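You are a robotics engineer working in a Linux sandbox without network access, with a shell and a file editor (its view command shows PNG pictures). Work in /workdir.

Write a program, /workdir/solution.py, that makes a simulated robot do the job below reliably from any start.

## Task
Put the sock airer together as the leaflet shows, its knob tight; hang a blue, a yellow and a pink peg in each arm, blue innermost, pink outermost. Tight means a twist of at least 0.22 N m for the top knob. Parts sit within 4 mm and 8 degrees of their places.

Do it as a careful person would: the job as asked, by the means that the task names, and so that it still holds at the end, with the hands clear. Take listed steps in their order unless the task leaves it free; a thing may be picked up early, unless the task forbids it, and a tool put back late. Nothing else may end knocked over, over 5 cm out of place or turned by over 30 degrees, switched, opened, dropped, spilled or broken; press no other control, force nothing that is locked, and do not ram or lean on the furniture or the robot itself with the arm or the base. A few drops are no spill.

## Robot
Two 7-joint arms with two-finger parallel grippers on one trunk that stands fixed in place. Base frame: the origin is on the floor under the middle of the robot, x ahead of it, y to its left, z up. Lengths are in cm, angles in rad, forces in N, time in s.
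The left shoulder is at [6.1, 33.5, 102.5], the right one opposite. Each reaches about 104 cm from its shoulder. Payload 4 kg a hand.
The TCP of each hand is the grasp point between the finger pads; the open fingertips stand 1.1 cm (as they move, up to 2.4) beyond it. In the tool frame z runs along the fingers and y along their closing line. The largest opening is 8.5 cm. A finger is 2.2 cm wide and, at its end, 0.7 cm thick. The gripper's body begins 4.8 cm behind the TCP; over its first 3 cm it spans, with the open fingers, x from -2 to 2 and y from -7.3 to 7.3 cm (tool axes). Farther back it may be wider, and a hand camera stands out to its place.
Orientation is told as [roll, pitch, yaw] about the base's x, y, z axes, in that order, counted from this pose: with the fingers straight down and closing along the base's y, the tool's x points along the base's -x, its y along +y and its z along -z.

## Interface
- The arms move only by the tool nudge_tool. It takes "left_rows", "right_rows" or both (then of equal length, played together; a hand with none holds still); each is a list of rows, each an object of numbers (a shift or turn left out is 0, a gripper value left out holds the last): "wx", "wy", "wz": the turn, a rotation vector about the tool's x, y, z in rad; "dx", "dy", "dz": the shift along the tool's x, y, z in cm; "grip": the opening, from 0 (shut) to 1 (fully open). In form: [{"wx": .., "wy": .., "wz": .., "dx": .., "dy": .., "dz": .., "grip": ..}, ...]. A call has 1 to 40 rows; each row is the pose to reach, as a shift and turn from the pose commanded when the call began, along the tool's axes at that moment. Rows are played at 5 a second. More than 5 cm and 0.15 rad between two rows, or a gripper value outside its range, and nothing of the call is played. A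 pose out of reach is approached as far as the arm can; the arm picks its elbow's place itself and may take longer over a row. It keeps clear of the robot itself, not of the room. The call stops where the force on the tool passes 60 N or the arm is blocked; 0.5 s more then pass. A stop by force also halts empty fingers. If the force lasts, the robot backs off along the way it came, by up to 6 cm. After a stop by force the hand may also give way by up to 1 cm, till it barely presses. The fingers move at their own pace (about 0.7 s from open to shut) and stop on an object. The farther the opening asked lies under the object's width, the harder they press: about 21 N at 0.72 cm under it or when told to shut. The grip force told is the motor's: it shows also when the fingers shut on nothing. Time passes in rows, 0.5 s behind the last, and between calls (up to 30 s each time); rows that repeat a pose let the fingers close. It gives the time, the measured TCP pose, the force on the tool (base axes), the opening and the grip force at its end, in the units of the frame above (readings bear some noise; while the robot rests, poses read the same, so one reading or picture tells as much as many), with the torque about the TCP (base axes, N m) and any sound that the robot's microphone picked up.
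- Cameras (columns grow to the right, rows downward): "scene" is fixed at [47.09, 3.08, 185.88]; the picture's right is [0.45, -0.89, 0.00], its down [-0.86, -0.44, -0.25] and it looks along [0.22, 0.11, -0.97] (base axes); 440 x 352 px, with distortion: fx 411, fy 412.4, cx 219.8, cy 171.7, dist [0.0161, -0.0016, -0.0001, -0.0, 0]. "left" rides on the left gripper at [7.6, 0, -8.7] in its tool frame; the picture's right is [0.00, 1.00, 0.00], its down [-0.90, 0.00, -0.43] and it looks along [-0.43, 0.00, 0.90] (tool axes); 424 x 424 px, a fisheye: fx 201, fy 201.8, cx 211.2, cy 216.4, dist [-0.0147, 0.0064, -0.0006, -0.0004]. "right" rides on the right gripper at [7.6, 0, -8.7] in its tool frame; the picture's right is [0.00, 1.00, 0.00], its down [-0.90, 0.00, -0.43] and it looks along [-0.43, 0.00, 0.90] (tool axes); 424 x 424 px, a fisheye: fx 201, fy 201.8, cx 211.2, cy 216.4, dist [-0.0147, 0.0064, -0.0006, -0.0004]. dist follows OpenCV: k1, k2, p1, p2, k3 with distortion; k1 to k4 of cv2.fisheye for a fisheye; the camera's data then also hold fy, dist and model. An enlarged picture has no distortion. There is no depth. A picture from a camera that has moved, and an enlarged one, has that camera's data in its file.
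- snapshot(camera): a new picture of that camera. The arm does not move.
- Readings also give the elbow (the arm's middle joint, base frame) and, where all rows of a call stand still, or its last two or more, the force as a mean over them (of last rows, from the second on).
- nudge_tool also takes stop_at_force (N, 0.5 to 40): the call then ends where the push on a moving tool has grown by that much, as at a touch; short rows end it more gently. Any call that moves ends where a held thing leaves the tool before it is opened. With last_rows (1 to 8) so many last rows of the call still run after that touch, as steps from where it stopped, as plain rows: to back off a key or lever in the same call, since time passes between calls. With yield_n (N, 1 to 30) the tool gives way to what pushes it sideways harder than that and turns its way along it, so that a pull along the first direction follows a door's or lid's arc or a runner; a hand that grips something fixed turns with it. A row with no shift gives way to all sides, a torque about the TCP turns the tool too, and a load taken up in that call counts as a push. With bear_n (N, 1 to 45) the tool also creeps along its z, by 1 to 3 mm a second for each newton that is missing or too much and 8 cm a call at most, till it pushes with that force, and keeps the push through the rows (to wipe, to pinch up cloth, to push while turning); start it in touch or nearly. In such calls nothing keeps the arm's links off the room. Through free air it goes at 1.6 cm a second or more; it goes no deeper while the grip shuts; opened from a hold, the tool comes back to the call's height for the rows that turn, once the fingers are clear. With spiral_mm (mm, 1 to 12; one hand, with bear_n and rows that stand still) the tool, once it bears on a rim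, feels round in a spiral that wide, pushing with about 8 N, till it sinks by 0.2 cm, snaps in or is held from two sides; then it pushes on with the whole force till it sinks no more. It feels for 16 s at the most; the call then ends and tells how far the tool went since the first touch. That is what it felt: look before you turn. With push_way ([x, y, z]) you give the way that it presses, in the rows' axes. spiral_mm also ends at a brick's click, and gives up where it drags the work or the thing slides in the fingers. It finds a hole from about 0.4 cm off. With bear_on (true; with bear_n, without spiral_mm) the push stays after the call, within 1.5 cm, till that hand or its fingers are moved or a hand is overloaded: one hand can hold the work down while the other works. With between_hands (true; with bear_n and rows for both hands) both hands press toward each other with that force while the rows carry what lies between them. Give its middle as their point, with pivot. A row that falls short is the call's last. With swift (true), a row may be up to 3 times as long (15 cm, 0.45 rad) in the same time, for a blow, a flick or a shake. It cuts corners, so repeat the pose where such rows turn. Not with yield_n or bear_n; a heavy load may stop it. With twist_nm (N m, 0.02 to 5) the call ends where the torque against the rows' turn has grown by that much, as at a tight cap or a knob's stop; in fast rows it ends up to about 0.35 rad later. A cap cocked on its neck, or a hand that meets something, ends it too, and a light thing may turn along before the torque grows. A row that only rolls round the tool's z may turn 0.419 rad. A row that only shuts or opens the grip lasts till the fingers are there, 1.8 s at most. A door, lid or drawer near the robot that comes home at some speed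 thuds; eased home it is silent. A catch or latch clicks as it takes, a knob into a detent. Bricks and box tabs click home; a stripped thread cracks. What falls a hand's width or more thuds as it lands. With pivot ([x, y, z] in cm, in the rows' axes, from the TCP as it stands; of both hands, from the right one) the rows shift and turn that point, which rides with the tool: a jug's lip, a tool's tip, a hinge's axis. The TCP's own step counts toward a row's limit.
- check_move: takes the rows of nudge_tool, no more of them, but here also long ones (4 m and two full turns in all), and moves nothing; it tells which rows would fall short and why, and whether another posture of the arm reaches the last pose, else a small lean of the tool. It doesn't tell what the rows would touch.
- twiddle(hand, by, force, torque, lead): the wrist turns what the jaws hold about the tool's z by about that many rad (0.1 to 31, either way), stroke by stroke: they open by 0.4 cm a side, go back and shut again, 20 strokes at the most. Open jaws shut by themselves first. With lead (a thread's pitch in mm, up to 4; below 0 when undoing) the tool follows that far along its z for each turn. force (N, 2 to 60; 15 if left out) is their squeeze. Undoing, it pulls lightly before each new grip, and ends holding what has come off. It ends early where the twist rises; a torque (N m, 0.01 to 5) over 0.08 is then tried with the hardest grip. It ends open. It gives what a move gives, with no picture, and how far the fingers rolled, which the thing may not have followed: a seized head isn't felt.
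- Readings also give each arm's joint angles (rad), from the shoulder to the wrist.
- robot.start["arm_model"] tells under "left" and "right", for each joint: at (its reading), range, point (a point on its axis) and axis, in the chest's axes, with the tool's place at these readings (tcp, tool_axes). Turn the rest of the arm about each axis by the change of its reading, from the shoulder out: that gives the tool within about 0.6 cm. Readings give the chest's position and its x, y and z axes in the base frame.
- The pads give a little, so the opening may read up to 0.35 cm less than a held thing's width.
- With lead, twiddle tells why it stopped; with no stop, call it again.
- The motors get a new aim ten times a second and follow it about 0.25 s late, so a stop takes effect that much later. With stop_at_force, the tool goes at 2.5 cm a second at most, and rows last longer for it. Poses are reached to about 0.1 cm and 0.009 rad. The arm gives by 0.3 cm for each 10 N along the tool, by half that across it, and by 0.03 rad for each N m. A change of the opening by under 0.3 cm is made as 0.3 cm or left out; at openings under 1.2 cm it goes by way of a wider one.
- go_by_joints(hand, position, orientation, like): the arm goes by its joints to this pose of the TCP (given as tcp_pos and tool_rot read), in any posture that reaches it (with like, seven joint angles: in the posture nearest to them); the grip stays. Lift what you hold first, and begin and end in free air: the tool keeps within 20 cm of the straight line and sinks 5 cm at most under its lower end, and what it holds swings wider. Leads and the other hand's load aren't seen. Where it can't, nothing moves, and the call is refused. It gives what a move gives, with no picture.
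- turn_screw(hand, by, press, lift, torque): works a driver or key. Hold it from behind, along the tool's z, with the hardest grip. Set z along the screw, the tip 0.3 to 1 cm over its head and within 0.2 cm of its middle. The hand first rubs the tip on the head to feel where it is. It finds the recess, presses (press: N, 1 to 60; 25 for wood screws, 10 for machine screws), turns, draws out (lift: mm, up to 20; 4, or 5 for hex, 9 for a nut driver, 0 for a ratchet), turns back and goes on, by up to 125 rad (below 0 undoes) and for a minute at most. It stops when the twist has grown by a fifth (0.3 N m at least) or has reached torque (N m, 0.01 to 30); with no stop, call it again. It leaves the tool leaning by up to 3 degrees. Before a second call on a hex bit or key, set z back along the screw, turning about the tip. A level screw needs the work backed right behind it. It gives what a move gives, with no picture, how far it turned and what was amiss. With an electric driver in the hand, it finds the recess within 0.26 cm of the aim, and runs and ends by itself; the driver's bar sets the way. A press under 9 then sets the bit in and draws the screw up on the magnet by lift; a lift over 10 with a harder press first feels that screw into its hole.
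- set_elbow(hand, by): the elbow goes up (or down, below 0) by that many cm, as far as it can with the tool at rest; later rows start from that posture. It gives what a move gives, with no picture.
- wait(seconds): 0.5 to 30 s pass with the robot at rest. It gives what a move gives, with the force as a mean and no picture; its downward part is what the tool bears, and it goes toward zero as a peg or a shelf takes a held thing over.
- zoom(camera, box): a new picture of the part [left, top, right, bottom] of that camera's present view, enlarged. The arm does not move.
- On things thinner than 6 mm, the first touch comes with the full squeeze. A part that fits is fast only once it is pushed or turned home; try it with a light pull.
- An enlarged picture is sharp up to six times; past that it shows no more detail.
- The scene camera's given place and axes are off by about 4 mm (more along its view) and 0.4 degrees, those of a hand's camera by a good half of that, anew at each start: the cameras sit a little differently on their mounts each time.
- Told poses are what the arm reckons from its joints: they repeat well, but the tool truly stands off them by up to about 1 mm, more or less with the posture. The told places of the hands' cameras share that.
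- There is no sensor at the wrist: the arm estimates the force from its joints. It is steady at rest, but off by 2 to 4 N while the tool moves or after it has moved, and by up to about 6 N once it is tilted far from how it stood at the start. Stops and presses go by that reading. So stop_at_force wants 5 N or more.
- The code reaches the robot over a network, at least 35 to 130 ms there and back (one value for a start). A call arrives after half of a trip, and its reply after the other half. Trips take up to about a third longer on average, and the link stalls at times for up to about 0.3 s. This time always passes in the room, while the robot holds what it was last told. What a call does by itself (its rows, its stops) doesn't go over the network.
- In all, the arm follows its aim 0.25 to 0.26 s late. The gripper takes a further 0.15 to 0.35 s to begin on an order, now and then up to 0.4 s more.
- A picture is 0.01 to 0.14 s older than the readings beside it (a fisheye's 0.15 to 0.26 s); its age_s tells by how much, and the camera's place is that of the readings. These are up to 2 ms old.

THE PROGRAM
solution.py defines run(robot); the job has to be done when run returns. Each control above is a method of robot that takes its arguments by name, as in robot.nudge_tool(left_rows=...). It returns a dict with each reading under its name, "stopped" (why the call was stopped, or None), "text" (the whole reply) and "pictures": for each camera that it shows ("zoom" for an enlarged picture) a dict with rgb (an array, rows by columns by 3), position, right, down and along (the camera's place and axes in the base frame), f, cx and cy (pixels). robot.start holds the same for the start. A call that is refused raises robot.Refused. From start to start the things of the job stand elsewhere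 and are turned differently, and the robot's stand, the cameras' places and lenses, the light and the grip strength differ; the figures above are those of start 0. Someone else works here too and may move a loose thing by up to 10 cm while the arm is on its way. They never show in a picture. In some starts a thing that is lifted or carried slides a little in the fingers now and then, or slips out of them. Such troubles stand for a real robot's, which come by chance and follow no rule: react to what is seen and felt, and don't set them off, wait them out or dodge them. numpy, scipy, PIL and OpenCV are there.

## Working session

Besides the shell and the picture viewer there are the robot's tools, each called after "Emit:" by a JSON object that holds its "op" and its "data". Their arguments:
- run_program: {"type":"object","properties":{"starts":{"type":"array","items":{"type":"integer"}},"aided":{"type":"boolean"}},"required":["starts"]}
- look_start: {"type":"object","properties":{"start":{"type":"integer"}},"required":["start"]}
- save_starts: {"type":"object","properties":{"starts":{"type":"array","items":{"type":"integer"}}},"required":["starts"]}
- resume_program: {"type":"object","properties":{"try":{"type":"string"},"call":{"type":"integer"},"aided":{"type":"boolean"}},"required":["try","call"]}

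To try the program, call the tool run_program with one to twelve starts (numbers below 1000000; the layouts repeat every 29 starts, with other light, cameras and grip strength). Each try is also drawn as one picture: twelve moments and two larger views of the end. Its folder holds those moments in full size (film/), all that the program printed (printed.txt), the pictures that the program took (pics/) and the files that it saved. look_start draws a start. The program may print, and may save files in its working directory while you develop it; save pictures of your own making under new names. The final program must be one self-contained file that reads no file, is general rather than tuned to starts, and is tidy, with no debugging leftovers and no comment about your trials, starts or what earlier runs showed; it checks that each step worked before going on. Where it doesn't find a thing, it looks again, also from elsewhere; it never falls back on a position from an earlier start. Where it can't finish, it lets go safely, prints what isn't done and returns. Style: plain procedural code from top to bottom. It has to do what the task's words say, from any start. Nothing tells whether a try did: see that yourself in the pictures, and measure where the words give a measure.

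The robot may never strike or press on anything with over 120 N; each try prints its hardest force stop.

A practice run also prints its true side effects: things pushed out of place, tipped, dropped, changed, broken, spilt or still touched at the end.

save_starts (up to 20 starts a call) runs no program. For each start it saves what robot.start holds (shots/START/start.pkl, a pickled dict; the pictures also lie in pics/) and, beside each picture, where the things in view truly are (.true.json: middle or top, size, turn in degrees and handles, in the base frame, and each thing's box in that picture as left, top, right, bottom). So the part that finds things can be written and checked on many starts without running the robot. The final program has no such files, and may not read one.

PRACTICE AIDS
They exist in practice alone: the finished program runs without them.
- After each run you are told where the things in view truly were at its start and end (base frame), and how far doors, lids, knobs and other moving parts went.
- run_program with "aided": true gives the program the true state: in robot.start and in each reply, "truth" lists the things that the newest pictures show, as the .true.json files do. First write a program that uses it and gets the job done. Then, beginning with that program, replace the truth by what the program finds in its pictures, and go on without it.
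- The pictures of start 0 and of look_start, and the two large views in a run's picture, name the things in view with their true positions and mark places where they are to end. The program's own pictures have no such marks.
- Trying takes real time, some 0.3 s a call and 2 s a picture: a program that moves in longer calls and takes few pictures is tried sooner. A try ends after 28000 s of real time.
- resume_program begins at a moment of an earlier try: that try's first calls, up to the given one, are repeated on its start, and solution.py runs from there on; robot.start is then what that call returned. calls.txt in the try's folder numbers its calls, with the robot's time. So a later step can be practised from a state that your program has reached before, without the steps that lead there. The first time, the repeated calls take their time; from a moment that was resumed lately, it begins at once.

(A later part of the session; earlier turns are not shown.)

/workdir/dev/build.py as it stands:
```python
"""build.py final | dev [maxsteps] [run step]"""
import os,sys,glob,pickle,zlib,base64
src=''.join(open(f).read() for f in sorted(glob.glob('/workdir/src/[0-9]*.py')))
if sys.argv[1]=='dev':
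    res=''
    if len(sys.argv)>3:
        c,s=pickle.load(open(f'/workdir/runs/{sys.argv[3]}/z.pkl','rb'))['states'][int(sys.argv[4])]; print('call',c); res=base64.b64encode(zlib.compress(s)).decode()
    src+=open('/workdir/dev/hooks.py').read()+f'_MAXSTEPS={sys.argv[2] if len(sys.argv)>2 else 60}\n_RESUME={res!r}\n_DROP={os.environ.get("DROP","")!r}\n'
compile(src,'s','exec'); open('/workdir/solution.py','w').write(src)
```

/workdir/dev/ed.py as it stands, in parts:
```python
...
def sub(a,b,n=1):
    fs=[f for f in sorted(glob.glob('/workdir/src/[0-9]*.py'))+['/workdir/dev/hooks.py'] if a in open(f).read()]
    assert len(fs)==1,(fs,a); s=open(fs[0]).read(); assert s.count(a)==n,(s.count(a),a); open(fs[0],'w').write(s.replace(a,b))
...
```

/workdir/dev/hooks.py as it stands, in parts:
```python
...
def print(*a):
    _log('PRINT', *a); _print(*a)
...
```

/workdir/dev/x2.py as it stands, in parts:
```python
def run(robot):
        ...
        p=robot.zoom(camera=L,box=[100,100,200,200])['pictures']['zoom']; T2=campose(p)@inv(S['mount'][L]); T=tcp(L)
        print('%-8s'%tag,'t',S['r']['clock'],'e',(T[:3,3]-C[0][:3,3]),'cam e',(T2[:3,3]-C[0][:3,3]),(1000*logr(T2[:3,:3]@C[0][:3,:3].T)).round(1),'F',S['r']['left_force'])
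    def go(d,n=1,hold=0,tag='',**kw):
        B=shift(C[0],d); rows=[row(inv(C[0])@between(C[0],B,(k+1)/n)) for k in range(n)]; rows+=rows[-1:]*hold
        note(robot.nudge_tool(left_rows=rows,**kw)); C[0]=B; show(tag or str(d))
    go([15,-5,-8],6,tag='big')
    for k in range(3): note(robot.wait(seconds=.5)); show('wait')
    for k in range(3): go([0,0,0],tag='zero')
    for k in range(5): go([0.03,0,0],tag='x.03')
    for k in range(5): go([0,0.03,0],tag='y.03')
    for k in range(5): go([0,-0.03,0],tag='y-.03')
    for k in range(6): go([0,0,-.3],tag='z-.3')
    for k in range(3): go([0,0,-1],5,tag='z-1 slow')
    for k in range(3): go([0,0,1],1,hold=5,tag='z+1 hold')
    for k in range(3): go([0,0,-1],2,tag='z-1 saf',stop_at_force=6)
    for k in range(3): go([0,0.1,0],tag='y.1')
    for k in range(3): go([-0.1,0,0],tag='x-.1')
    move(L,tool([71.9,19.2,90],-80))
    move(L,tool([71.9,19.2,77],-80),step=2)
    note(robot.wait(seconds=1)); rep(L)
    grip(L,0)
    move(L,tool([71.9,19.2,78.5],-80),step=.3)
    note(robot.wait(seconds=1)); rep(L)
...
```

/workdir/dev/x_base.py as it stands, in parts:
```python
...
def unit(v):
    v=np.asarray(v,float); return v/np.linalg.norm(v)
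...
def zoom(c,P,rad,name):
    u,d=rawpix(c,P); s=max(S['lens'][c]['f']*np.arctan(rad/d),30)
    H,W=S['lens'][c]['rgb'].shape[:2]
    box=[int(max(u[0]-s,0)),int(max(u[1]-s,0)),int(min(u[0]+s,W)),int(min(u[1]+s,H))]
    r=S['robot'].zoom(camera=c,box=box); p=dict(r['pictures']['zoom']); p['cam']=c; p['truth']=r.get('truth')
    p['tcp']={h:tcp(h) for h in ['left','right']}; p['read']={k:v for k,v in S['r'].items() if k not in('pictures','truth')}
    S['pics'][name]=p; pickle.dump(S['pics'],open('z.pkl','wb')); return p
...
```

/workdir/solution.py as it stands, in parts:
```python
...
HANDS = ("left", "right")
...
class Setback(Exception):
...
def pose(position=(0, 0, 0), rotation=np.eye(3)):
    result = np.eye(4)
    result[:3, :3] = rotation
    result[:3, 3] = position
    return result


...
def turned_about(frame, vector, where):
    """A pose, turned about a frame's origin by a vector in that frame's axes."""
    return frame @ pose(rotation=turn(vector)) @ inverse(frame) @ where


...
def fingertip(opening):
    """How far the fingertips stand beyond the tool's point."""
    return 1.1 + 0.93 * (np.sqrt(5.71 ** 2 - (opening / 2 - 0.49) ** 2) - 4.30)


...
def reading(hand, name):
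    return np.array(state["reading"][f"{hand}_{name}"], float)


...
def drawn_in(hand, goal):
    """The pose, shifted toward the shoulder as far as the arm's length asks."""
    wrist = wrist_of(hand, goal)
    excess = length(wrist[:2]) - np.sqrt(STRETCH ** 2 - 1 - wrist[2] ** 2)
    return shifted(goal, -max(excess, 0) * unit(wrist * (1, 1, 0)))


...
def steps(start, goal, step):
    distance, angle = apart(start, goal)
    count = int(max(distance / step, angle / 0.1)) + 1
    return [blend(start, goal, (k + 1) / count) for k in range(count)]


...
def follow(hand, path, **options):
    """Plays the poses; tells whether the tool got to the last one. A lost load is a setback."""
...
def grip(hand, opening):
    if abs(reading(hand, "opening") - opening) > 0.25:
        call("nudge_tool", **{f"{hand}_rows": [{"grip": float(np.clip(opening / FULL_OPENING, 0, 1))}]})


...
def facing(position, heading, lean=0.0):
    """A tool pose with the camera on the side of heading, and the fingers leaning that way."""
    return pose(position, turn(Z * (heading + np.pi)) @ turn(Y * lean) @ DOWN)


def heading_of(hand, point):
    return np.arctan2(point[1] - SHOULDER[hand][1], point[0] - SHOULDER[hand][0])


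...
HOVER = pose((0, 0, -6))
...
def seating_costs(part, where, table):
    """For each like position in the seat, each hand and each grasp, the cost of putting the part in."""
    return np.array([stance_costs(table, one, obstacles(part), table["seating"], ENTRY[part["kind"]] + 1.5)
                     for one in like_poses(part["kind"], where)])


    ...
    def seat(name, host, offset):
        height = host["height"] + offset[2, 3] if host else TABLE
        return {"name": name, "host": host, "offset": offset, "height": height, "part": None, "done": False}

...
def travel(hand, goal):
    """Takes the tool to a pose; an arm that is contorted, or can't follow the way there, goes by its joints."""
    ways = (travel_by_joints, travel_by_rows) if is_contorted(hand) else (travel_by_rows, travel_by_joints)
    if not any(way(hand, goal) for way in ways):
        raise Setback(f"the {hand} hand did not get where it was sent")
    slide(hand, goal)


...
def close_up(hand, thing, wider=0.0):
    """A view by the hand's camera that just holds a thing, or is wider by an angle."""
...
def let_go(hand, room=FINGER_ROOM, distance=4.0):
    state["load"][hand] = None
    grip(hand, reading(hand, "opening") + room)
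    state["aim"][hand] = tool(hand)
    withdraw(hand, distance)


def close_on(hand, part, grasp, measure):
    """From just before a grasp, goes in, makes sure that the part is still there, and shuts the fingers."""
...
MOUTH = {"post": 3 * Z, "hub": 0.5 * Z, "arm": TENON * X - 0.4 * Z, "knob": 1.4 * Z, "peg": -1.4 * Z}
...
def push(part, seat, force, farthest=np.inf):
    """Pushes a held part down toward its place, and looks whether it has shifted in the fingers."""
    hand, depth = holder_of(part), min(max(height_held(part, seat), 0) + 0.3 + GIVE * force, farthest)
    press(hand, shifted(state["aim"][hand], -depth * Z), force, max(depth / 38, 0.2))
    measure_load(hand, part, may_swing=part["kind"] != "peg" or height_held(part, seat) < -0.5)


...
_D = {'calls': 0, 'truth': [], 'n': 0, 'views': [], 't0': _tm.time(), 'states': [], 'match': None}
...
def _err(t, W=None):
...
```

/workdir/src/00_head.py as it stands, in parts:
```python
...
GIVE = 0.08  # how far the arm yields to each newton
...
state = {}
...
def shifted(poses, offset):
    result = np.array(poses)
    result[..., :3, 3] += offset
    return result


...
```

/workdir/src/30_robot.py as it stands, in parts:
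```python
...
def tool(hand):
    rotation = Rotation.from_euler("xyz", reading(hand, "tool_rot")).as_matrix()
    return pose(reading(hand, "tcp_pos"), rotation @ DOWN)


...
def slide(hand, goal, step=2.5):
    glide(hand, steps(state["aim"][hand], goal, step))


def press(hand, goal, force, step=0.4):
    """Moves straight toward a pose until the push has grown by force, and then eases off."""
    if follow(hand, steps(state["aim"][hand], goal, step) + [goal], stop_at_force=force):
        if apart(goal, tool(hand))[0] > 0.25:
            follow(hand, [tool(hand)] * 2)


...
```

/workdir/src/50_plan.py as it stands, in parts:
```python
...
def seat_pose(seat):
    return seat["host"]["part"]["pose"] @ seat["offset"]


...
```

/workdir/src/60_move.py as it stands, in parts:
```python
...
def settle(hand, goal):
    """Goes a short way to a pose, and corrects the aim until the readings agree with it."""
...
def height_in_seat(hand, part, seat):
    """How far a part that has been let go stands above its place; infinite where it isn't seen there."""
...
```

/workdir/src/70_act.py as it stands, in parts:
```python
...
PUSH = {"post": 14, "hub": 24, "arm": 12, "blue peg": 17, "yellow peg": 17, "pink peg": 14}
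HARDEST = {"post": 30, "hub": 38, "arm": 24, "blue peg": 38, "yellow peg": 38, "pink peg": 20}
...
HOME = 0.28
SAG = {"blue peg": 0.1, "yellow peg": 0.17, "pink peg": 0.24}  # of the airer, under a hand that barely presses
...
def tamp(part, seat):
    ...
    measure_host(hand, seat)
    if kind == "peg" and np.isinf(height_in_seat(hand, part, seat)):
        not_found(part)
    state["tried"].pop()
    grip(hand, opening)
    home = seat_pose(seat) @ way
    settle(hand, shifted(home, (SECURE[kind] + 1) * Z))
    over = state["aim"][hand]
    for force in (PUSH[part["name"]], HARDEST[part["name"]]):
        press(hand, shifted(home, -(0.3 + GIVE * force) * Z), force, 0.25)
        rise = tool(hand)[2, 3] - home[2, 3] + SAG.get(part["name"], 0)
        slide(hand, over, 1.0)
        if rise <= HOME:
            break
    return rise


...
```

```bash
cd /workdir; dev/lg 037_start140 834 915 220 | head -60; cat dev/ed.py; ls runs/037_start140
```

```text
 834 1521 v212 seated right q0.43 e0.8 pink peg#15 [61.69 1.08 89.25] y-90.5 t0.0
 834 1521 rise 0.15
 834 1521 STEP 22 pink peg 1 real 2926 cpu 318
 834 1521 way pink peg left cost 1.9 g7 at [-0.51 0. 1.36] z [0.26 0. -0.97] y [-0. -1. -0.] hold 0.3
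 840 1539 v213 loose left q0.70 e2.7 pink peg#16 [58.12 -12.15 75.9] y-90.4 t0.0 ERR [0.02 0.05 -0.] y-0 t0
 844 1546 press None left [0.02 0.01 0.05] F [-1.8 0.6 0.9] 
 845 1546 v214 loose left q0.68 e2.9 pink peg#16 [58.12 -12.13 75.9] y-90.1 t0.0 ERR [0.02 0.07 -0.] y-0 t0
 849 1550 v215 load left q0.61 e2.5 pink peg#16 [58.09 -12.1 78.61] y-90.1 t0.5 ERR [0.09 0.1 -0.09] y-0 t0
 849 1550 way pink peg left cost 1.4 g0 at [-0.47 0.01 1.43] z [0.26 0. -0.97] y [0. -1. -0.] hold 0.3
 852 1559 v216 host left q0.78 e13.7 arm#18 [69.81 13.79 89.3] y-2.1 t0.0 ERR [0.01 0.09 0.] y-0 t0
 854 1559 v217 load left q0.63 e2.8 pink peg#16 [72.37 17.85 94.76] y-2.2 t1.3 ERR [-0.03 0.05 -0.34] y-0 t1
 857 1564 v218 load left q0.55 e2.0 pink peg#16 [74.94 13.67 94.98] y-2.2 t0.1 ERR [-0.06 0.07 -0.12] y-0 t0
 861 1570 press None left [0.06 -0.03 5.] F [-0.6 0.3 1.9] off seat [0.1 -0.07 3.88]
 862 1570 v219 load left q0.54 e1.8 pink peg#16 [75.13 13.51 92.97] y-2.3 t0.4 ERR [-0.07 0.11 -0.13] y-0 t-1
 863 1574 press None left [0.04 -0.02 4.89] F [-4.6 0.8 3.] off seat [0.15 -0.1 3.24]
 864 1574 v220 load left q0.55 e1.9 pink peg#16 [75.21 13.49 92.34] y-2.3 t1.1 ERR [0.01 0.09 -0.16] y1 t-1
 867 1581 press None left [0.67 -0.09 1.46] F [-4.8 -1. 4.] off seat [1.01 -0.21 -0.2]
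 868 1581 v221 load left q0.39 e0.5 pink peg#16 [76.18 13.35 88.9] y-2.2 t4.4 ERR [0.08 0.05 -0.1] y1 t3
 871 1585 v222 host left q0.85 e12.6 arm#18 [69.83 13.69 89.3] y-3.0 t0.0 ERR [0.03 0.09 -0.] y-0 t0
 872 1585 v223 seated left q0.75 e3.0 pink peg#16 [74.96 13.45 89.85] y-3.7 t0.1 ERR [-0.04 0.15 0.05] y-1 t-4
 872 1585 rise 0.75
 876 1593 v224 host left q0.74 e19.0 arm#18 [69.71 13.79 89.3] y-3.0 t0.0 ERR [-0.09 0.19 0.] y0 t0
 877 1593 v225 host left q0.75 e19.4 arm#18 [69.68 13.79 89.3] y-3.0 t0.0 ERR [-0.12 0.19 0.] y0 t0
 878 1593 v226 seated left q0.47 e1.4 pink peg#16 [74.91 13.49 89.71] y-3.3 t1.1 ERR [-0.09 0.19 -0.09] y-0 t-3
 878 1593 rise 0.61
 883 1605 press None left [0.28 0.04 1.74] F [-5. 0. 2.7] 
 886 1614 press None left [0.22 0. 2.03] F [-4.7 1.4 4.2] 
 887 1616 TAMP 0.37
 887 1616 PRINT Trying again: the pink peg is not in its place.
 915 1624 survey s227 scene cpu 10 missing []
 915 1624 STEP 23 pink peg 1 real 3114 cpu 335
import glob
def sub(a,b,n=1):
    fs=[f for f in sorted(glob.glob('/workdir/src/[0-9]*.py'))+['/workdir/dev/hooks.py'] if a in open(f).read()]
    assert len(fs)==1,(fs,a); s=open(fs[0]).read(); assert s.count(a)==n,(s.count(a),a); open(fs[0],'w').write(s.replace(a,b))
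def func(name,new):
    import re
    for f in sorted(glob.glob('/workdir/src/[0-9]*.py')):
        s=open(f).read(); m=re.search(r'^def %s\(.*?(?=\n\n\n|\n*\Z)'%name,s,re.S|re.M)
        if m:
            new=new.strip('\n'); open(f,'w').write(s[:m.start()]+new+s[m.end()+(0 if new else 3):]); return
    raise KeyError(name)
calls.txt
film
film.png
first.pkl
log.txt
printed.txt
s1.jpg
s2.jpg
s227.jpg
s231.jpg
s235.jpg
s237.jpg
s239.jpg
s239.pkl
s240.jpg
s240.pkl
s241.jpg
s241.pkl
s242.jpg
s242.pkl
s243.jpg
s246.jpg
s246.pkl
s247.jpg
s249.jpg
s249.pkl
s250.jpg
s250.pkl
s251.jpg
s251.pkl
s252.jpg
s252.pkl
s253.jpg
s255.jpg
s257.jpg
s259.jpg
s259.pkl
s260.jpg
s260.pkl
s261.jpg
s261.pkl
s262.jpg
s262.pkl
s263.jpg
s265.jpg
s3.jpg
s31.jpg
s65.jpg
s70.jpg
solution.py
z.pkl
```

```bash
cd /workdir; cp -r src /workdir/dev/src_037; python - <<'E'
import sys; sys.path.insert(0,'dev')
from ed import *
sub('''    for force in (PUSH[part["name"]], HARDEST[part["name"]]):
        press(hand, shifted(home, -(0.3 + GIVE * force) * Z), force, 0.25)
        rise = tool(hand)[2, 3] - home[2, 3] + SAG.get(part["name"], 0)
        slide(hand, over, 1.0)
        if rise <= HOME:
            break
    return rise
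''','''    for force, slope in ((25, 0.3), (38, 0.3), (38, 0.5)):
        way = unit(Z + slope * seat_pose(seat)[:3, 0])
        settle(hand, shifted(home, 1.5 * way))
        press(hand, shifted(home, -(0.3 + GIVE * force) * way), force, 0.25)
        rise = tool(hand)[2, 3] - home[2, 3] + SAG.get(part["name"], 0)
        print(force, slope, rise, state["reading"]["text"][:300])
        slide(hand, over, 1.0)
        height_in_seat(hand, part, seat)
    return rise
''')
E
python dev/build.py dev 1 037_start140 23
```

```text
call 915
```

Emit:
{"op": "resume_program", "data": {"try": "037_start140", "call": 915, "aided": true}}

```text
start 140: the program ran to its end; ended at 1688 s after 40 calls; force stops 0; side effects: none; picture: runs/038_start140/film.png
truly, at the start (base frame, cm): airer foot middle [70.9, 17.3, 74.6], turned 157.0 degrees; square post middle [81.6, 41.0, 81.8], turned -90.0 degrees; square hub middle [80.8, -12.5, 74.0], turned -80.0 degrees; slotted arm middle [66.4, 48.8, 74.7], turned -90.0 degrees; slotted arm middle [71.6, 44.9, 74.7], turned 88.0 degrees; slotted arm middle [65.6, -15.7, 74.7], turned -90.0 degrees; slotted arm middle [71.2, -18.5, 74.7], turned 81.0 degrees; pink airer peg middle [58.9, 56.5, 75.9], turned -90.0 degrees; blue airer peg middle [58.9, 52.3, 75.9], turned -90.0 degrees; yellow airer peg middle [58.9, 48.1, 75.9], turned -90.0 degrees; yellow airer peg middle [58.9, 43.9, 75.9], turned -90.0 degrees; pink airer peg middle [58.9, 39.7, 75.9], turned -90.0 degrees; blue airer peg middle [58.8, 35.5, 75.9], turned -90.0 degrees; yellow airer peg middle [58.1, -8.0, 75.9], turned -90.0 degrees; pink airer peg middle [58.1, -12.2, 75.9], turned -90.0 degrees; blue airer peg middle [58.1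, -16.4, 75.9], turned -90.0 degrees
truly, at the end (base frame, cm): airer foot middle [61.8, 13.9, 74.6], turned 180.0 degrees; square post middle [61.8, 13.9, 83.1], turned -90.0 degrees; square hub middle [61.8, 13.9, 88.8], turned -92.0 degrees; slotted arm middle [62.1, 22.0, 89.3], turned 88.0 degrees; slotted arm middle [53.7, 14.2, 89.3], turned 178.0 degrees; slotted arm middle [61.6, 5.9, 89.3], turned -91.0 degrees; slotted arm middle [69.8, 13.4, 89.3], turned -4.0 degrees; pink airer peg middle [48.6, 14.3, 89.1], turned 178.0 degrees; blue airer peg middle [55.6, 14.1, 89.1], turned 177.0 degrees; yellow airer peg middle [71.5, 13.3, 89.1], turned 176.0 degrees; yellow airer peg middle [62.2, 23.7, 89.1], turned 89.0 degrees; pink airer peg middle [62.2, 27.1, 89.1], turned 88.0 degrees; blue airer peg middle [62.0, 20.1, 89.1], turned 88.0 degrees; yellow airer peg middle [52.1, 14.2, 89.1], turned -2.0 degrees; pink airer peg middle [75.0, 13.0, 89.5], turned -4.0 degrees; blue airer peg middle [68.0, 13.5, 89.3], turned -4.0 degrees
25 0.3 0.40623445676938785 clock: 1652.8
left_tcp_pos: [74.37, 14.32, 94.73]
left_tool_rot: [0.038, -0.548, -1.128]
left_force: [-1.0, -0.1, 3.0]
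left_wrist_torque: [-0.04, -0.22, 0.09]
left_opening: 0.0
left_gripper_force: 27.7
left_joint angles: [0.077, 0.82, 0.005, 1.075, -0.55, 0.991, -1.852]
left_elbow: [36.68, 31.19, 13
38 0.3 0.3762344567693867 clock: 1665.4
left_tcp_pos: [74.4, 14.34, 94.7]
left_tool_rot: [0.051, -0.557, -1.133]
left_force: [-4.0, 1.0, 2.0]
left_wrist_torque: [-0.21, -0.04, 0.15]
left_opening: 0.0
left_gripper_force: 27.6
left_joint angles: [0.075, 0.813, 0.005, 1.098, -0.562, 0.969, -1.833]
left_elbow: [36.51, 31.22, 131
38 0.5 0.186234456769389 clock: 1678.0
left_tcp_pos: [73.85, 14.45, 94.51]
left_tool_rot: [0.04, -0.555, -1.124]
left_force: [-4.1, 1.1, 1.6]
left_wrist_torque: [0.01, -0.16, 0.26]
left_opening: 0.0
left_gripper_force: 29.3
left_joint angles: [0.075, 0.806, 0.009, 1.117, -0.571, 0.965, -1.827]
left_elbow: [36.31, 31.19, 131
The sock airer is complete.
```

```bash
cd /workdir; cat runs/038_start140/log.txt | cut -c1-220; tail -42 runs/038_start140/calls.txt | cut -c1-250; ls runs/038_start140/pics | tail -12
```

```text
   4   1628 STEP 0 pink peg 1 real 2024 cpu 3
   8   1637   v1 host left q0.72 e18.0 arm#18 [69.66 13.78 89.31] y-3.5 t0.0 ERR [-0.14  0.28  0.01] y-1 t0
   9   1637   v2 host left q0.72 e18.3 arm#18 [69.67 13.78 89.31] y-3.5 t0.0 ERR [-0.13  0.28  0.01] y-1 t0
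  10   1637   v3 seated left q0.49 e1.8 pink peg#16 [74.9  13.45 89.43] y-5.3 t0.1 ERR [-0.1   0.35 -0.17] y-2 t-7
  10   1637   rise 0.32
  19   1653   press None left [ 0.6  -0.04  2.37] F [-1.  -0.1  3. ] 
  19   1653 PRINT 25 0.3 0.40623445676938785 clock: 1652.8
left_tcp_pos: [74.37, 14.32, 94.73]
left_tool_rot: [0.038, -0.548, -1.128]
left_force: [-1.0, -0.1, 3.0]
left_wrist_torque: [-0.04, -0.22, 0.09]
left_opening: 0.0
left_gripper_force: 27.7
left_joint angles: [0.077, 0.82, 0.005, 1.075, -0.55, 0.991, -1.852]
left_elbow: [36.68, 31.19, 13
  21   1655   v4 host left q0.75 e20.2 arm#18 [69.92 13.76 89.3 ] y-3.4 t0.1 ERR [0.12 0.26 0.  ] y-0 t0
  22   1655   v5 seated left q0.29 e-0.4 pink peg#16 [74.98 13.38 89.35] y-5.1 t0.8 ERR [-0.02  0.18 -0.25] y-2 t-6
  22   1655   rise inf
  27   1665   press None left [ 0.93 -0.04  3.34] F [-4.  1.  2.] 
  27   1665 PRINT 38 0.3 0.3762344567693867 clock: 1665.4
left_tcp_pos: [74.4, 14.34, 94.7]
left_tool_rot: [0.051, -0.557, -1.133]
left_force: [-4.0, 1.0, 2.0]
left_wrist_torque: [-0.21, -0.04, 0.15]
left_opening: 0.0
left_gripper_force: 27.6
left_joint angles: [0.075, 0.813, 0.005, 1.098, -0.562, 0.969, -1.833]
left_elbow: [36.51, 31.22, 131
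  29   1668   v6 host left q0.70 e17.9 arm#18 [69.67 13.76 89.3 ] y-3.5 t0.0 ERR [-0.13  0.26  0.  ] y-1 t0
  30   1668   v7 seated left q0.45 e1.2 pink peg#16 [74.9  13.45 89.35] y-5.5 t0.7 ERR [-0.1   0.25 -0.15] y-3 t-6
  30   1668   rise 0.25
  35   1678   press None left [0.91 0.04 2.93] F [-4.1  1.1  1.6] 
  35   1678 PRINT 38 0.5 0.186234456769389 clock: 1678.0
left_tcp_pos: [73.85, 14.45, 94.51]
left_tool_rot: [0.04, -0.555, -1.124]
left_force: [-4.1, 1.1, 1.6]
left_wrist_torque: [0.01, -0.16, 0.26]
left_opening: 0.0
left_gripper_force: 29.3
left_joint angles: [0.075, 0.806, 0.009, 1.117, -0.571, 0.965, -1.827]
left_elbow: [36.31, 31.19, 131
  37   1680   v8 host left q0.73 e17.3 arm#18 [69.95 13.66 89.3 ] y-4.2 t0.1 ERR [0.15 0.26 0.  ] y-0 t0
  38   1680   v9 seated left q0.29 e-0.3 pink peg#16 [75.01 13.21 89.33] y-5.6 t1.1 ERR [ 0.01  0.21 -0.17] y-2 t-6
  38   1680   rise inf
  38   1680   TAMP 0.19
  40   1688 PRINT The sock airer is complete.
  40   1688 END real 2139 cpu 6
914 1625.8 s zoom
915 1625.9 s zoom
916 1626.0 s snapshot
917 1626.0 s snapshot
918 1626.1 s snapshot
919 1628.5 s wait
920 1634.6 s nudge_tool
921 1636.0 s nudge_tool
922 1637.3 s nudge_tool
923 1637.4 s zoom
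924 1637.7 s zoom
925 1638.1 s zoom
926 1640.0 s nudge_tool
927 1641.5 s nudge_tool
928 1642.7 s nudge_tool
929 1643.8 s nudge_tool
930 1645.6 s nudge_tool
931 1646.7 s nudge_tool
932 1647.9 s nudge_tool
933 1651.8 s nudge_tool
934 1652.8 s nudge_tool
935 1654.9 s nudge_tool
936 1655.0 s zoom
937 1655.3 s zoom
938 1657.4 s nudge_tool
939 1658.5 s nudge_tool
940 1659.7 s nudge_tool
941 1664.4 s nudge_tool
942 1665.4 s nudge_tool
943 1667.5 s nudge_tool
944 1667.6 s zoom
945 1667.9 s zoom
946 1670.0 s nudge_tool
947 1671.1 s nudge_tool
948 1672.3 s nudge_tool
949 1677.0 s nudge_tool
950 1678.0 s nudge_tool
951 1680.2 s nudge_tool
952 1680.2 s zoom
953 1680.5 s zoom
954 1686.8 s nudge_tool
955 1688.2 s nudge_tool
975_zoom.json
975_zoom.png
976_zoom.json
976_zoom.png
987_zoom.json
987_zoom.png
988_zoom.json
988_zoom.png
995_zoom.json
995_zoom.png
996_zoom.json
996_zoom.png
```

```bash
cd /workdir/runs/038_start140; python - <<'E'
from PIL import Image
import glob,re
fs=sorted(glob.glob('pics/*zoom.png'),key=lambda f:int(re.findall(r'\d+',f)[0]))[-2:]
print(fs)
ims=[Image.open(f) for f in fs]; print([i.size for i in ims])
W=sum(i.width for i in ims);H=max(i.height for i in ims)
o=Image.new('RGB',(W,H));x=0
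for i in ims:o.paste(i,(x,0));x+=i.width
o.save('/workdir/pics/a.png')
E
ls film
```

```text
['pics/1003_zoom.png', 'pics/1004_zoom.png']
[(424, 424), (424, 424)]
00_0s.png
01_76s.png
02_128s.png
03_186s.png
04_240s.png
05_373s.png
06_466s.png
07_673s.png
08_913s.png
09_1252s.png
10_1467s.png
11_1688s.png
```

View /workdir/pics/a.png

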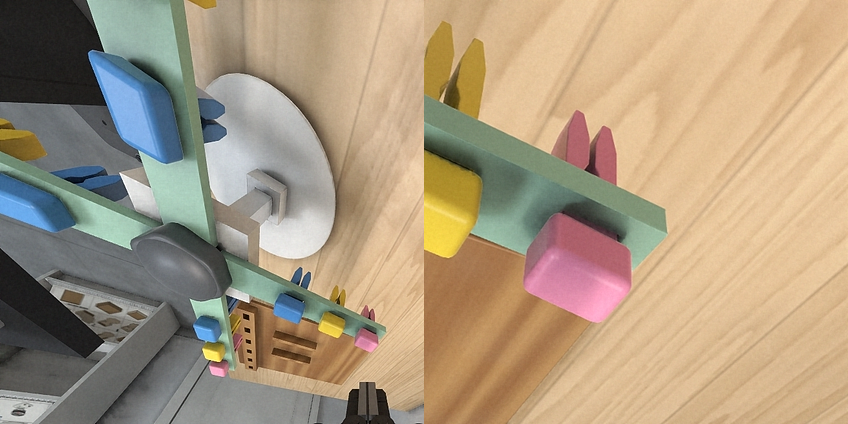

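```bash
cd /workdir; cp dev/src_037/* src/; cat > /tmp/exp.py <<'E'

def _true(tag, hand, part):
    close_up(hand, part); print(tag, _err(part), reading(hand, 'force'))
def check_home(hand, part, seat):
    table = state["grasps"]["peg"]
    costs = seating_costs(part, seat_pose(seat), table)[0] + table["holding"]
    side, grasp = np.unravel_index(costs.argmin(), costs.shape)
    hand = HANDS[side]
    print(hand, table["poses"][grasp], table["widths"][grasp])
    travel(hand, drawn_in(hand, seat_pose(seat) @ table["poses"][grasp] @ HOVER))
    grip(hand, table["openings"][grasp])
    rise = height_in_seat(hand, part, seat)
    part["pose"] = seat_pose(seat) @ pose(0.4 * Z)
    close_on(hand, part, grasp, lambda *a: None)
    _true('gripped', hand, part)
    push(part, seat, 14)
    _true('pushed', hand, part)
    push(part, seat, 20)
    _true('pushed', hand, part)
    slide(hand, shifted(state["aim"][hand], 0.8 * Z), 0.2)
    _true('lifted', hand, part)
    push(part, seat, 14)
    _true('pushed', hand, part)
    part["status"] = "fitted"
    let_go(hand)
    _true('free', hand, part)
E
python dev/build.py dev 1 037_start140 23; cat /tmp/exp.py >> solution.py
```

```text
call 915
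```

Emit:
{"op": "resume_program", "data": {"try": "037_start140", "call": 915, "aided": true}}

```text
start 140: the program ran to its end; ended at 1670 s after 32 calls; force stops 0; side effects: none; picture: runs/039_start140/film.png
truly, at the start (base frame, cm): airer foot middle [70.9, 17.3, 74.6], turned 157.0 degrees; square post middle [81.6, 41.0, 81.8], turned -90.0 degrees; square hub middle [80.8, -12.5, 74.0], turned -80.0 degrees; slotted arm middle [66.4, 48.8, 74.7], turned -90.0 degrees; slotted arm middle [71.6, 44.9, 74.7], turned 88.0 degrees; slotted arm middle [65.6, -15.7, 74.7], turned -90.0 degrees; slotted arm middle [71.2, -18.5, 74.7], turned 81.0 degrees; pink airer peg middle [58.9, 56.5, 75.9], turned -90.0 degrees; blue airer peg middle [58.9, 52.3, 75.9], turned -90.0 degrees; yellow airer peg middle [58.9, 48.1, 75.9], turned -90.0 degrees; yellow airer peg middle [58.9, 43.9, 75.9], turned -90.0 degrees; pink airer peg middle [58.9, 39.7, 75.9], turned -90.0 degrees; blue airer peg middle [58.8, 35.5, 75.9], turned -90.0 degrees; yellow airer peg middle [58.1, -8.0, 75.9], turned -90.0 degrees; pink airer peg middle [58.1, -12.2, 75.9], turned -90.0 degrees; blue airer peg middle [58.1, -16.4, 75.9], turned -90.0 degrees
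truly, at the end (base frame, cm): airer foot middle [61.8, 13.9, 74.6], turned 180.0 degrees; square post middle [61.8, 13.9, 83.1], turned -90.0 degrees; square hub middle [61.8, 13.9, 88.8], turned -92.0 degrees; slotted arm middle [62.1, 22.0, 89.3], turned 88.0 degrees; slotted arm middle [53.8, 14.2, 89.3], turned 178.0 degrees; slotted arm middle [61.6, 5.9, 89.3], turned -91.0 degrees; slotted arm middle [69.8, 13.5, 89.3], turned -4.0 degrees; pink airer peg middle [48.6, 14.3, 89.1], turned 178.0 degrees; blue airer peg middle [55.6, 14.1, 89.1], turned 177.0 degrees; yellow airer peg middle [71.5, 13.3, 89.1], turned 177.0 degrees; yellow airer peg middle [62.2, 23.7, 89.1], turned 89.0 degrees; pink airer peg middle [62.2, 27.1, 89.1], turned 88.0 degrees; blue airer peg middle [62.0, 20.1, 89.1], turned 88.0 degrees; yellow airer peg middle [52.1, 14.2, 89.1], turned -2.0 degrees; pink airer peg middle [75.0, 13.1, 89.5], turned -4.0 degrees; blue airer peg middle [68.0, 13.6, 89.3], turned -4.0 degrees
left [[ 0.97 -0.    0.26 -0.51]
 [-0.   -1.    0.    0.  ]
 [ 0.26 -0.   -0.97  1.36]
 [ 0.    0.    0.    1.  ]] 1.4
gripped pink peg#16 [75.01 13.21 89.5 ] y-3.8 t0.1 ERR [ 0.01  0.21 -0.1 ] y0 t-5 [-1.8 -0.7  0.1]
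pushed pink peg#16 [75.08 13.35 89.34] y-3.6 t0.7 ERR [-0.02  0.25 -0.06] y0 t-3 [-1.7 -0.9  2.4]
pushed pink peg#16 [75.24 13.22 89.21] y-3.4 t2.9 ERR [0.04 0.22 0.01] y1 t-0 [-5.2  0.   3.9]
lifted pink peg#16 [75.16 13.22 89.51] y-3.5 t2.5 ERR [0.06 0.22 0.01] y1 t-0 [-5.7  0.  -3.7]
pushed pink peg#16 [75.42 13.19 89.21] y-3.5 t2.8 ERR [0.02 0.19 0.01] y0 t-0 [-8.2 -1.5 -0.3]
free pink peg#16 [75.42 13.19 89.21] y-3.5 t2.8 ERR [ 0.42  0.09 -0.29] y0 t-1 [-1.8 -0.3 -1.1]
The sock airer is complete.
```

```bash
cd /workdir; python - <<'E'
s=open('/tmp/exp.py').read()
i=s.index("    push(part, seat, 14)")
s=s[:i]+'''    for k in range(5):
        slide(hand, shifted(state["aim"][hand], 0.5 * Z), 0.2)
        _true('lifted', hand, part); print('   ', tool(hand)[:3,3], _err(seat["host"]["part"]))
    part["status"] = "fitted"
    let_go(hand)
    _true('free', hand, part)
'''
open('/tmp/exp2.py','w').write(s)
E
python dev/build.py dev 1 037_start140 23; cat /tmp/exp2.py >> solution.py
```

```text
call 915
```

Emit:
{"op": "resume_program", "data": {"try": "037_start140", "call": 915, "aided": true}}

```text
start 140: the program ran to its end; ended at 1669 s after 55 calls; force stops 0; side effects: none; picture: runs/040_start140/film.png
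truly, at the start (base frame, cm): airer foot middle [70.9, 17.3, 74.6], turned 157.0 degrees; square post middle [81.6, 41.0, 81.8], turned -90.0 degrees; square hub middle [80.8, -12.5, 74.0], turned -80.0 degrees; slotted arm middle [66.4, 48.8, 74.7], turned -90.0 degrees; slotted arm middle [71.6, 44.9, 74.7], turned 88.0 degrees; slotted arm middle [65.6, -15.7, 74.7], turned -90.0 degrees; slotted arm middle [71.2, -18.5, 74.7], turned 81.0 degrees; pink airer peg middle [58.9, 56.5, 75.9], turned -90.0 degrees; blue airer peg middle [58.9, 52.3, 75.9], turned -90.0 degrees; yellow airer peg middle [58.9, 48.1, 75.9], turned -90.0 degrees; yellow airer peg middle [58.9, 43.9, 75.9], turned -90.0 degrees; pink airer peg middle [58.9, 39.7, 75.9], turned -90.0 degrees; blue airer peg middle [58.8, 35.5, 75.9], turned -90.0 degrees; yellow airer peg middle [58.1, -8.0, 75.9], turned -90.0 degrees; pink airer peg middle [58.1, -12.2, 75.9], turned -90.0 degrees; blue airer peg middle [58.1, -16.4, 75.9], turned -90.0 degrees
truly, at the end (base frame, cm): airer foot middle [62.4, 13.9, 74.6], turned 180.0 degrees; square post middle [62.4, 13.9, 83.1], turned -90.0 degrees; square hub middle [62.4, 13.9, 88.8], turned -92.0 degrees; slotted arm middle [62.7, 21.9, 89.3], turned 87.0 degrees; slotted arm middle [54.3, 14.1, 89.3], turned 178.0 degrees; slotted arm middle [62.2, 5.8, 89.3], turned -91.0 degrees; slotted arm middle [70.4, 13.5, 89.3], turned -3.0 degrees; pink airer peg middle [49.2, 14.3, 89.1], turned 178.0 degrees; blue airer peg middle [56.2, 14.1, 89.1], turned 177.0 degrees; yellow airer peg middle [72.0, 13.4, 89.1], turned 177.0 degrees; yellow airer peg middle [62.8, 23.6, 89.1], turned 88.0 degrees; pink airer peg middle [62.9, 27.1, 89.1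], turned 87.0 degrees; blue airer peg middle [62.6, 20.1, 89.1], turned 88.0 degrees; yellow airer peg middle [52.7, 14.2, 89.1], turned -2.0 degrees; pink airer peg middle [75.5, 13.2, 89.8], turned -4.0 degrees; blue airer peg middle [68.5, 13.6, 89.3], turned -3.0 degrees
left [[ 0.97 -0.    0.26 -0.51]
 [-0.   -1.    0.    0.  ]
 [ 0.26 -0.   -0.97  1.36]
 [ 0.    0.    0.    1.  ]] 1.4
gripped pink peg#16 [75.03 13.34 89.51] y-3.7 t0.1 ERR [ 0.03  0.24 -0.09] y0 t-5 [-2.1 -0.7  0. ]
lifted pink peg#16 [74.96 13.35 89.78] y-3.7 t0.1 ERR [-0.04  0.25 -0.02] y0 t-5 [-4.4 -0.1 -3.8]
    [74.41 13.39 94.15] arm#18 [69.84 13.62 89.31] y-3.5 t0.0 ERR [ 0.04  0.12 -0.19] y-0 t-1
lifted pink peg#16 [74.8  13.33 90.04] y-3.7 t0.3 ERR [-0.    0.23 -0.06] y0 t-5 [-5.8 -0.2 -5.2]
    [74.27 13.36 94.42] arm#18 [69.84 13.62 89.31] y-3.5 t0.0 ERR [ 0.24  0.22 -0.29] y-0 t-2
lifted pink peg#16 [74.74 13.36 90.2 ] y-3.7 t0.6 ERR [ 0.04  0.26 -0.1 ] y0 t-3 [-5.9 -0.7 -9. ]
    [74.24 13.38 94.58] arm#18 [69.84 13.62 89.31] y-3.5 t0.0 ERR [ 0.24  0.12 -0.39] y-0 t-3
lifted pink peg#16 [74.65 13.39 90.5 ] y-3.7 t0.8 ERR [ 0.05  0.19 -0.1 ] y0 t-3 [ -5.8  -0.4 -11.1]
    [74.16 13.41 94.88] arm#18 [69.84 13.62 89.31] y-3.5 t0.0 ERR [ 0.34  0.12 -0.49] y-0 t-3
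lifted pink peg#16 [74.65 13.39 91.02] y-3.7 t0.8 ERR [ 0.05  0.19 -0.08] y0 t-3 [ -7.2   0.7 -11.2]
    [74.16 13.41 95.4 ] arm#18 [69.84 13.62 89.31] y-3.5 t0.0 ERR [ 0.34  0.12 -0.89] y-0 t-5
Trying again: the left hand did not get where it was sent.
cut short
```

```bash
cd /workdir; python - <<'E'
s=open('/tmp/exp.py').read()
i=s.index("    push(part, seat, 14)")
s=s[:i]+'''    print([u for u in _D['truth'] if 'pink' in u['name']][:2])
    mouth = seat_pose(seat) @ pose(MOUTH["peg"])
    a = state["aim"][hand]
    for lean in (0.1*X, -0.1*X, 0.1*Z, -0.1*Z, 0.1*Y, -0.1*Y, 0*X):
        b = turned_about(mouth, lean, a)
        follow(hand, [a, b, b])
        press(hand, shifted(b, -1.6 * Z), 15, 0.2)
        _true(str(lean), hand, part); print('   ', tool(hand)[:3,3], _err(seat["host"]["part"]), reading(hand, 'wrist_torque'))
    part["status"] = "fitted"
    let_go(hand)
    _true('free', hand, part)
'''
open('/tmp/exp2.py','w').write(s)
E
python dev/build.py dev 1 037_start140 23; cat /tmp/exp2.py >> solution.py
```

```text
call 915
```

Emit:
{"op": "resume_program", "data": {"try": "037_start140", "call": 915, "aided": true}}

```text
start 140: the program ran to its end; ended at 1690 s after 48 calls; force stops 0; side effects: none; picture: runs/041_start140/film.png
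truly, at the start (base frame, cm): airer foot middle [70.9, 17.3, 74.6], turned 157.0 degrees; square post middle [81.6, 41.0, 81.8], turned -90.0 degrees; square hub middle [80.8, -12.5, 74.0], turned -80.0 degrees; slotted arm middle [66.4, 48.8, 74.7], turned -90.0 degrees; slotted arm middle [71.6, 44.9, 74.7], turned 88.0 degrees; slotted arm middle [65.6, -15.7, 74.7], turned -90.0 degrees; slotted arm middle [71.2, -18.5, 74.7], turned 81.0 degrees; pink airer peg middle [58.9, 56.5, 75.9], turned -90.0 degrees; blue airer peg middle [58.9, 52.3, 75.9], turned -90.0 degrees; yellow airer peg middle [58.9, 48.1, 75.9], turned -90.0 degrees; yellow airer peg middle [58.9, 43.9, 75.9], turned -90.0 degrees; pink airer peg middle [58.9, 39.7, 75.9], turned -90.0 degrees; blue airer peg middle [58.8, 35.5, 75.9], turned -90.0 degrees; yellow airer peg middle [58.1, -8.0, 75.9], turned -90.0 degrees; pink airer peg middle [58.1, -12.2, 75.9], turned -90.0 degrees; blue airer peg middle [58.1, -16.4, 75.9], turned -90.0 degrees
truly, at the end (base frame, cm): airer foot middle [61.8, 13.9, 74.6], turned 180.0 degrees; square post middle [61.8, 13.9, 83.2], turned -90.0 degrees; square hub middle [61.8, 13.9, 88.8], turned -92.0 degrees; slotted arm middle [62.1, 21.9, 89.3], turned 88.0 degrees; slotted arm middle [53.8, 14.2, 89.3], turned 178.0 degrees; slotted arm middle [61.6, 5.9, 89.3], turned -91.0 degrees; slotted arm middle [69.8, 13.5, 89.3], turned -3.0 degrees; pink airer peg middle [48.6, 14.3, 89.1], turned 178.0 degrees; blue airer peg middle [55.6, 14.1, 89.1], turned 177.0 degrees; yellow airer peg middle [71.5, 13.4, 89.1], turned 177.0 degrees; yellow airer peg middle [62.2, 23.6, 89.1], turned 89.0 degrees; pink airer peg middle [62.3, 27.1, 89.1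], turned 88.0 degrees; blue airer peg middle [62.1, 20.1, 89.1], turned 88.0 degrees; yellow airer peg middle [52.1, 14.2, 89.1], turned -2.0 degrees; pink airer peg middle [75.0, 13.2, 89.4], turned -4.0 degrees; blue airer peg middle [68.0, 13.6, 89.3], turned -4.0 degrees
left [[ 0.97 -0.    0.26 -0.51]
 [-0.   -1.    0.    0.  ]
 [ 0.26 -0.   -0.97  1.36]
 [ 0.    0.    0.    1.  ]] 1.4
gripped pink peg#16 [75.02 13.28 89.5 ] y-3.8 t0.1 ERR [ 0.02  0.28 -0.1 ] y0 t-6 [-1.4 -0.7  0.5]
[{'name': 'pink airer peg', 'centre': [48.6, 14.4, 89.1], 'size': [2.0, 1.4, 6.0], 'yaw': 178.0, 'tilt': 1, 'foot_top_z': [86.1, 92.1]}, {'name': 'pink airer peg', 'centre': [62.4, 27.1, 89.1], 'size': [2.0, 1.4, 6.0], 'yaw': 87.0, 'tilt': 3, 'foot_top_z': [86.1, 92.2]}]
[0.1 0.  0. ] pink peg#16 [75.26 13.27 89.24] y-3.5 t5.2 ERR [ 0.06  0.17 -0.06] y0 t0 [-3.4  0.3  1.9]
    [74.68 12.91 93.6 ] arm#18 [69.83 13.61 89.3 ] y-3.5 t0.0 ERR [-0.17  0.21  0.1 ] y0 t-1 [-0.02 -0.33  0.01]
[-0.1 -0.  -0. ] pink peg#16 [75.25 13.09 89.25] y-3.7 t5.5 ERR [ 0.05  0.09 -0.05] y0 t-1 [-5.2  0.   1.4]
    [74.73 13.55 93.61] arm#18 [69.83 13.61 89.3 ] y-3.5 t0.0 ERR [-0.17  0.21  0.1 ] y0 t-1 [ 0.03 -0.3   0.11]
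[0.  0.  0.1] pink peg#16 [75.31 13.37 89.23] y1.4 t0.2 ERR [ 0.11  0.17 -0.07] y1 t-2 [-4.8 -1.   0.3]
    [74.8  13.35 93.62] arm#18 [69.83 13.61 89.3 ] y-3.5 t0.0 ERR [-0.17  0.21  0.1 ] y-2 t-1 [-0.06 -0.41  0.05]
[-0.  -0.  -0.1] pink peg#16 [75.28 13.15 89.23] y-8.7 t0.7 ERR [ 0.08  0.15 -0.07] y-1 t-0 [-5.3 -1.8  0.9]
    [74.77 13.28 93.61] arm#18 [69.83 13.61 89.3 ] y-3.5 t0.0 ERR [-0.17  0.11  0.1 ] y1 t-1 [ 0.14 -0.22  0.28]
[0.  0.1 0. ] pink peg#16 [75.22 13.27 89.16] y-3.9 t4.8 ERR [ 0.12  0.07 -0.04] y0 t1 [-4.3  0.1  1.8]
    [75.09 13.31 93.57] arm#18 [69.83 13.61 89.3 ] y-3.5 t0.0 ERR [-0.17  0.11  0.1 ] y-1 t-1 [-0.21 -0.39  0.12]
[-0.  -0.1 -0. ] pink peg#16 [75.5  13.37 89.19] y-3.4 t6.1 ERR [ 0.3   0.07 -0.01] y1 t2 [-4.5 -1.9  1.3]
    [74.54 13.45 93.5 ] arm#18 [69.83 13.61 89.3 ] y-3.5 t0.0 ERR [-0.17  0.01  0.1 ] y-1 t-1 [-0.02 -0.46  0.3 ]
[0. 0. 0.] pink peg#16 [75.39 13.29 89.1 ] y-3.7 t1.0 ERR [ 0.19  0.09 -0.1 ] y0 t0 [-3.3 -0.8  3.5]
    [74.81 13.35 93.48] arm#18 [69.83 13.61 89.3 ] y-3.5 t0.0 ERR [-0.17  0.11  0.2 ] y-1 t-1 [ 0.   -0.32  0.23]
free pink peg#16 [75.39 13.29 89.1 ] y-3.7 t1.0 ERR [ 0.39  0.09 -0.3 ] y0 t1 [-2.1  0.3 -1.5]
The sock airer is complete.
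```

```bash
cd /workdir; cat > /tmp/exp2.py <<'E'

def _true(tag, hand, part):
    close_up(hand, part); print(tag, _err(part)[-32:], reading(hand, 'force'))
def check_home(hand, part, seat):
    hand = 'left'
    part['pose'] = seat_pose(seat)
    top = seat_pose(seat)[:3, 3] + fingertip(0) * Z
    home = facing(top, heading_of(hand, top), 0.2)
    travel(hand, drawn_in(hand, shifted(home, 4 * Z)))
    grip(hand, 0)
    for force, slope in ((25, 0.3), (38, 0.3), (38, 0.5)):
        way = unit(Z + slope * seat_pose(seat)[:3, 0])
        settle(hand, shifted(home, 1.0 * way))
        goal = shifted(home, -(0.3 + GIVE * force) * way)
        print(follow(hand, steps(state["aim"][hand], goal, .25) + [goal], stop_at_force=force), state['reading']['stopped'], tool(hand)[:3,3]-home[:3,3])
        _true('pressed', hand, part); print('   ', _err(seat["host"]["part"])[-32:])
        slide(hand, shifted(home, 2 * way), 1.0)
        _true('free', hand, part)
E
python dev/build.py dev 1 037_start140 23; cat /tmp/exp2.py >> solution.py
```

```text
call 915
```

Emit:
{"op": "resume_program", "data": {"try": "037_start140", "call": 915, "aided": true}}

```text
start 140: the program ran to its end; ended at 1675 s after 29 calls; force stops 0; side effects: none; picture: runs/042_start140/film.png
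truly, at the start (base frame, cm): airer foot middle [70.9, 17.3, 74.6], turned 157.0 degrees; square post middle [81.6, 41.0, 81.8], turned -90.0 degrees; square hub middle [80.8, -12.5, 74.0], turned -80.0 degrees; slotted arm middle [66.4, 48.8, 74.7], turned -90.0 degrees; slotted arm middle [71.6, 44.9, 74.7], turned 88.0 degrees; slotted arm middle [65.6, -15.7, 74.7], turned -90.0 degrees; slotted arm middle [71.2, -18.5, 74.7], turned 81.0 degrees; pink airer peg middle [58.9, 56.5, 75.9], turned -90.0 degrees; blue airer peg middle [58.9, 52.3, 75.9], turned -90.0 degrees; yellow airer peg middle [58.9, 48.1, 75.9], turned -90.0 degrees; yellow airer peg middle [58.9, 43.9, 75.9], turned -90.0 degrees; pink airer peg middle [58.9, 39.7, 75.9], turned -90.0 degrees; blue airer peg middle [58.8, 35.5, 75.9], turned -90.0 degrees; yellow airer peg middle [58.1, -8.0, 75.9], turned -90.0 degrees; pink airer peg middle [58.1, -12.2, 75.9], turned -90.0 degrees; blue airer peg middle [58.1, -16.4, 75.9], turned -90.0 degrees
truly, at the end (base frame, cm): airer foot middle [61.8, 13.9, 74.6], turned 180.0 degrees; square post middle [61.8, 13.9, 83.1], turned -90.0 degrees; square hub middle [61.8, 13.9, 88.8], turned -92.0 degrees; slotted arm middle [62.1, 22.0, 89.3], turned 88.0 degrees; slotted arm middle [53.7, 14.2, 89.3], turned 178.0 degrees; slotted arm middle [61.6, 5.9, 89.3], turned -91.0 degrees; slotted arm middle [69.8, 13.5, 89.3], turned -3.0 degrees; pink airer peg middle [48.6, 14.3, 89.1], turned 178.0 degrees; blue airer peg middle [55.6, 14.1, 89.1], turned 177.0 degrees; yellow airer peg middle [71.5, 13.4, 89.1], turned 177.0 degrees; yellow airer peg middle [62.2, 23.7, 89.1], turned 89.0 degrees; pink airer peg middle [62.2, 27.1, 89.1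], turned 88.0 degrees; blue airer peg middle [62.0, 20.1, 89.1], turned 88.0 degrees; yellow airer peg middle [52.1, 14.2, 89.1], turned -2.0 degrees; pink airer peg middle [75.0, 13.2, 89.4], turned -3.0 degrees; blue airer peg middle [68.0, 13.6, 89.3], turned -4.0 degrees
True None [0.03 0.03 0.09]
pressed  ERR [-0.51  0.16 -0.1 ] y-1 t-5 [ 5.3 -0.8 21.4]
     ERR [-0.5   0.19  0.2 ] y-1 t-2
free  ERR [-0.41  0.16 -0.4 ] y-1 t-7 [-2.  -0.6 -0.8]
True None [-0.04 -0.01  0.02]
pressed  ERR [-0.51  0.16 -0.  ] y-1 t-4 [ 5.2 -0.1 30.2]
     ERR [-0.5   0.19  0.2 ] y-1 t-2
free  ERR [-0.41  0.16 -0.3 ] y-1 t-6 [-2.6 -0.7 -1.8]
True None [-0.58  0.09 -0.12]
pressed  ERR [-0.51  0.16  0.1 ] y-1 t-5 [ 6.4 -0.6 26.8]
     ERR [-0.5   0.19  0.2 ] y-1 t-2
free  ERR [-0.31  0.16 -0.4 ] y-1 t-6 [-3.3  0.5 -0.6]
The sock airer is complete.
```

```bash
cd /workdir; python - <<'E'
s=open('/tmp/exp.py').read()
i=s.index("    push(part, seat, 14)")
s=s[:i].replace("print(tag, _err(part), ","print(tag, _err(part)[12:], ")+'''    mouth = seat_pose(seat) @ pose(MOUTH["peg"])
    a = state["aim"][hand]
    way = unit(Z + .3 * seat_pose(seat)[:3, 0])
    for lean, force in ((0*X, 25), (0.1*X, 25), (0*X, 35), (-0.07*X, 35)):
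        b = turned_about(mouth, lean, a)
        follow(hand, [a, b, b])
        goal = shifted(b, -(0.3 + GIVE * force) * way)
        follow(hand, steps(state["aim"][hand], goal, .2) + [goal], stop_at_force=force)
        print('pressed', reading(hand, 'force'), tool(hand)[:3,3] - a[:3,3])
        follow(hand, [a, a, a])
        _true(str(lean), hand, part); print('   ', _err(seat["host"]["part"])[-32:])
    part["status"] = "fitted"
    let_go(hand)
    _true('free', hand, part)
'''
open('/tmp/exp2.py','w').write(s)
E
python dev/build.py dev 1 037_start140 23; cat /tmp/exp2.py >> solution.py
```

```text
call 915
```

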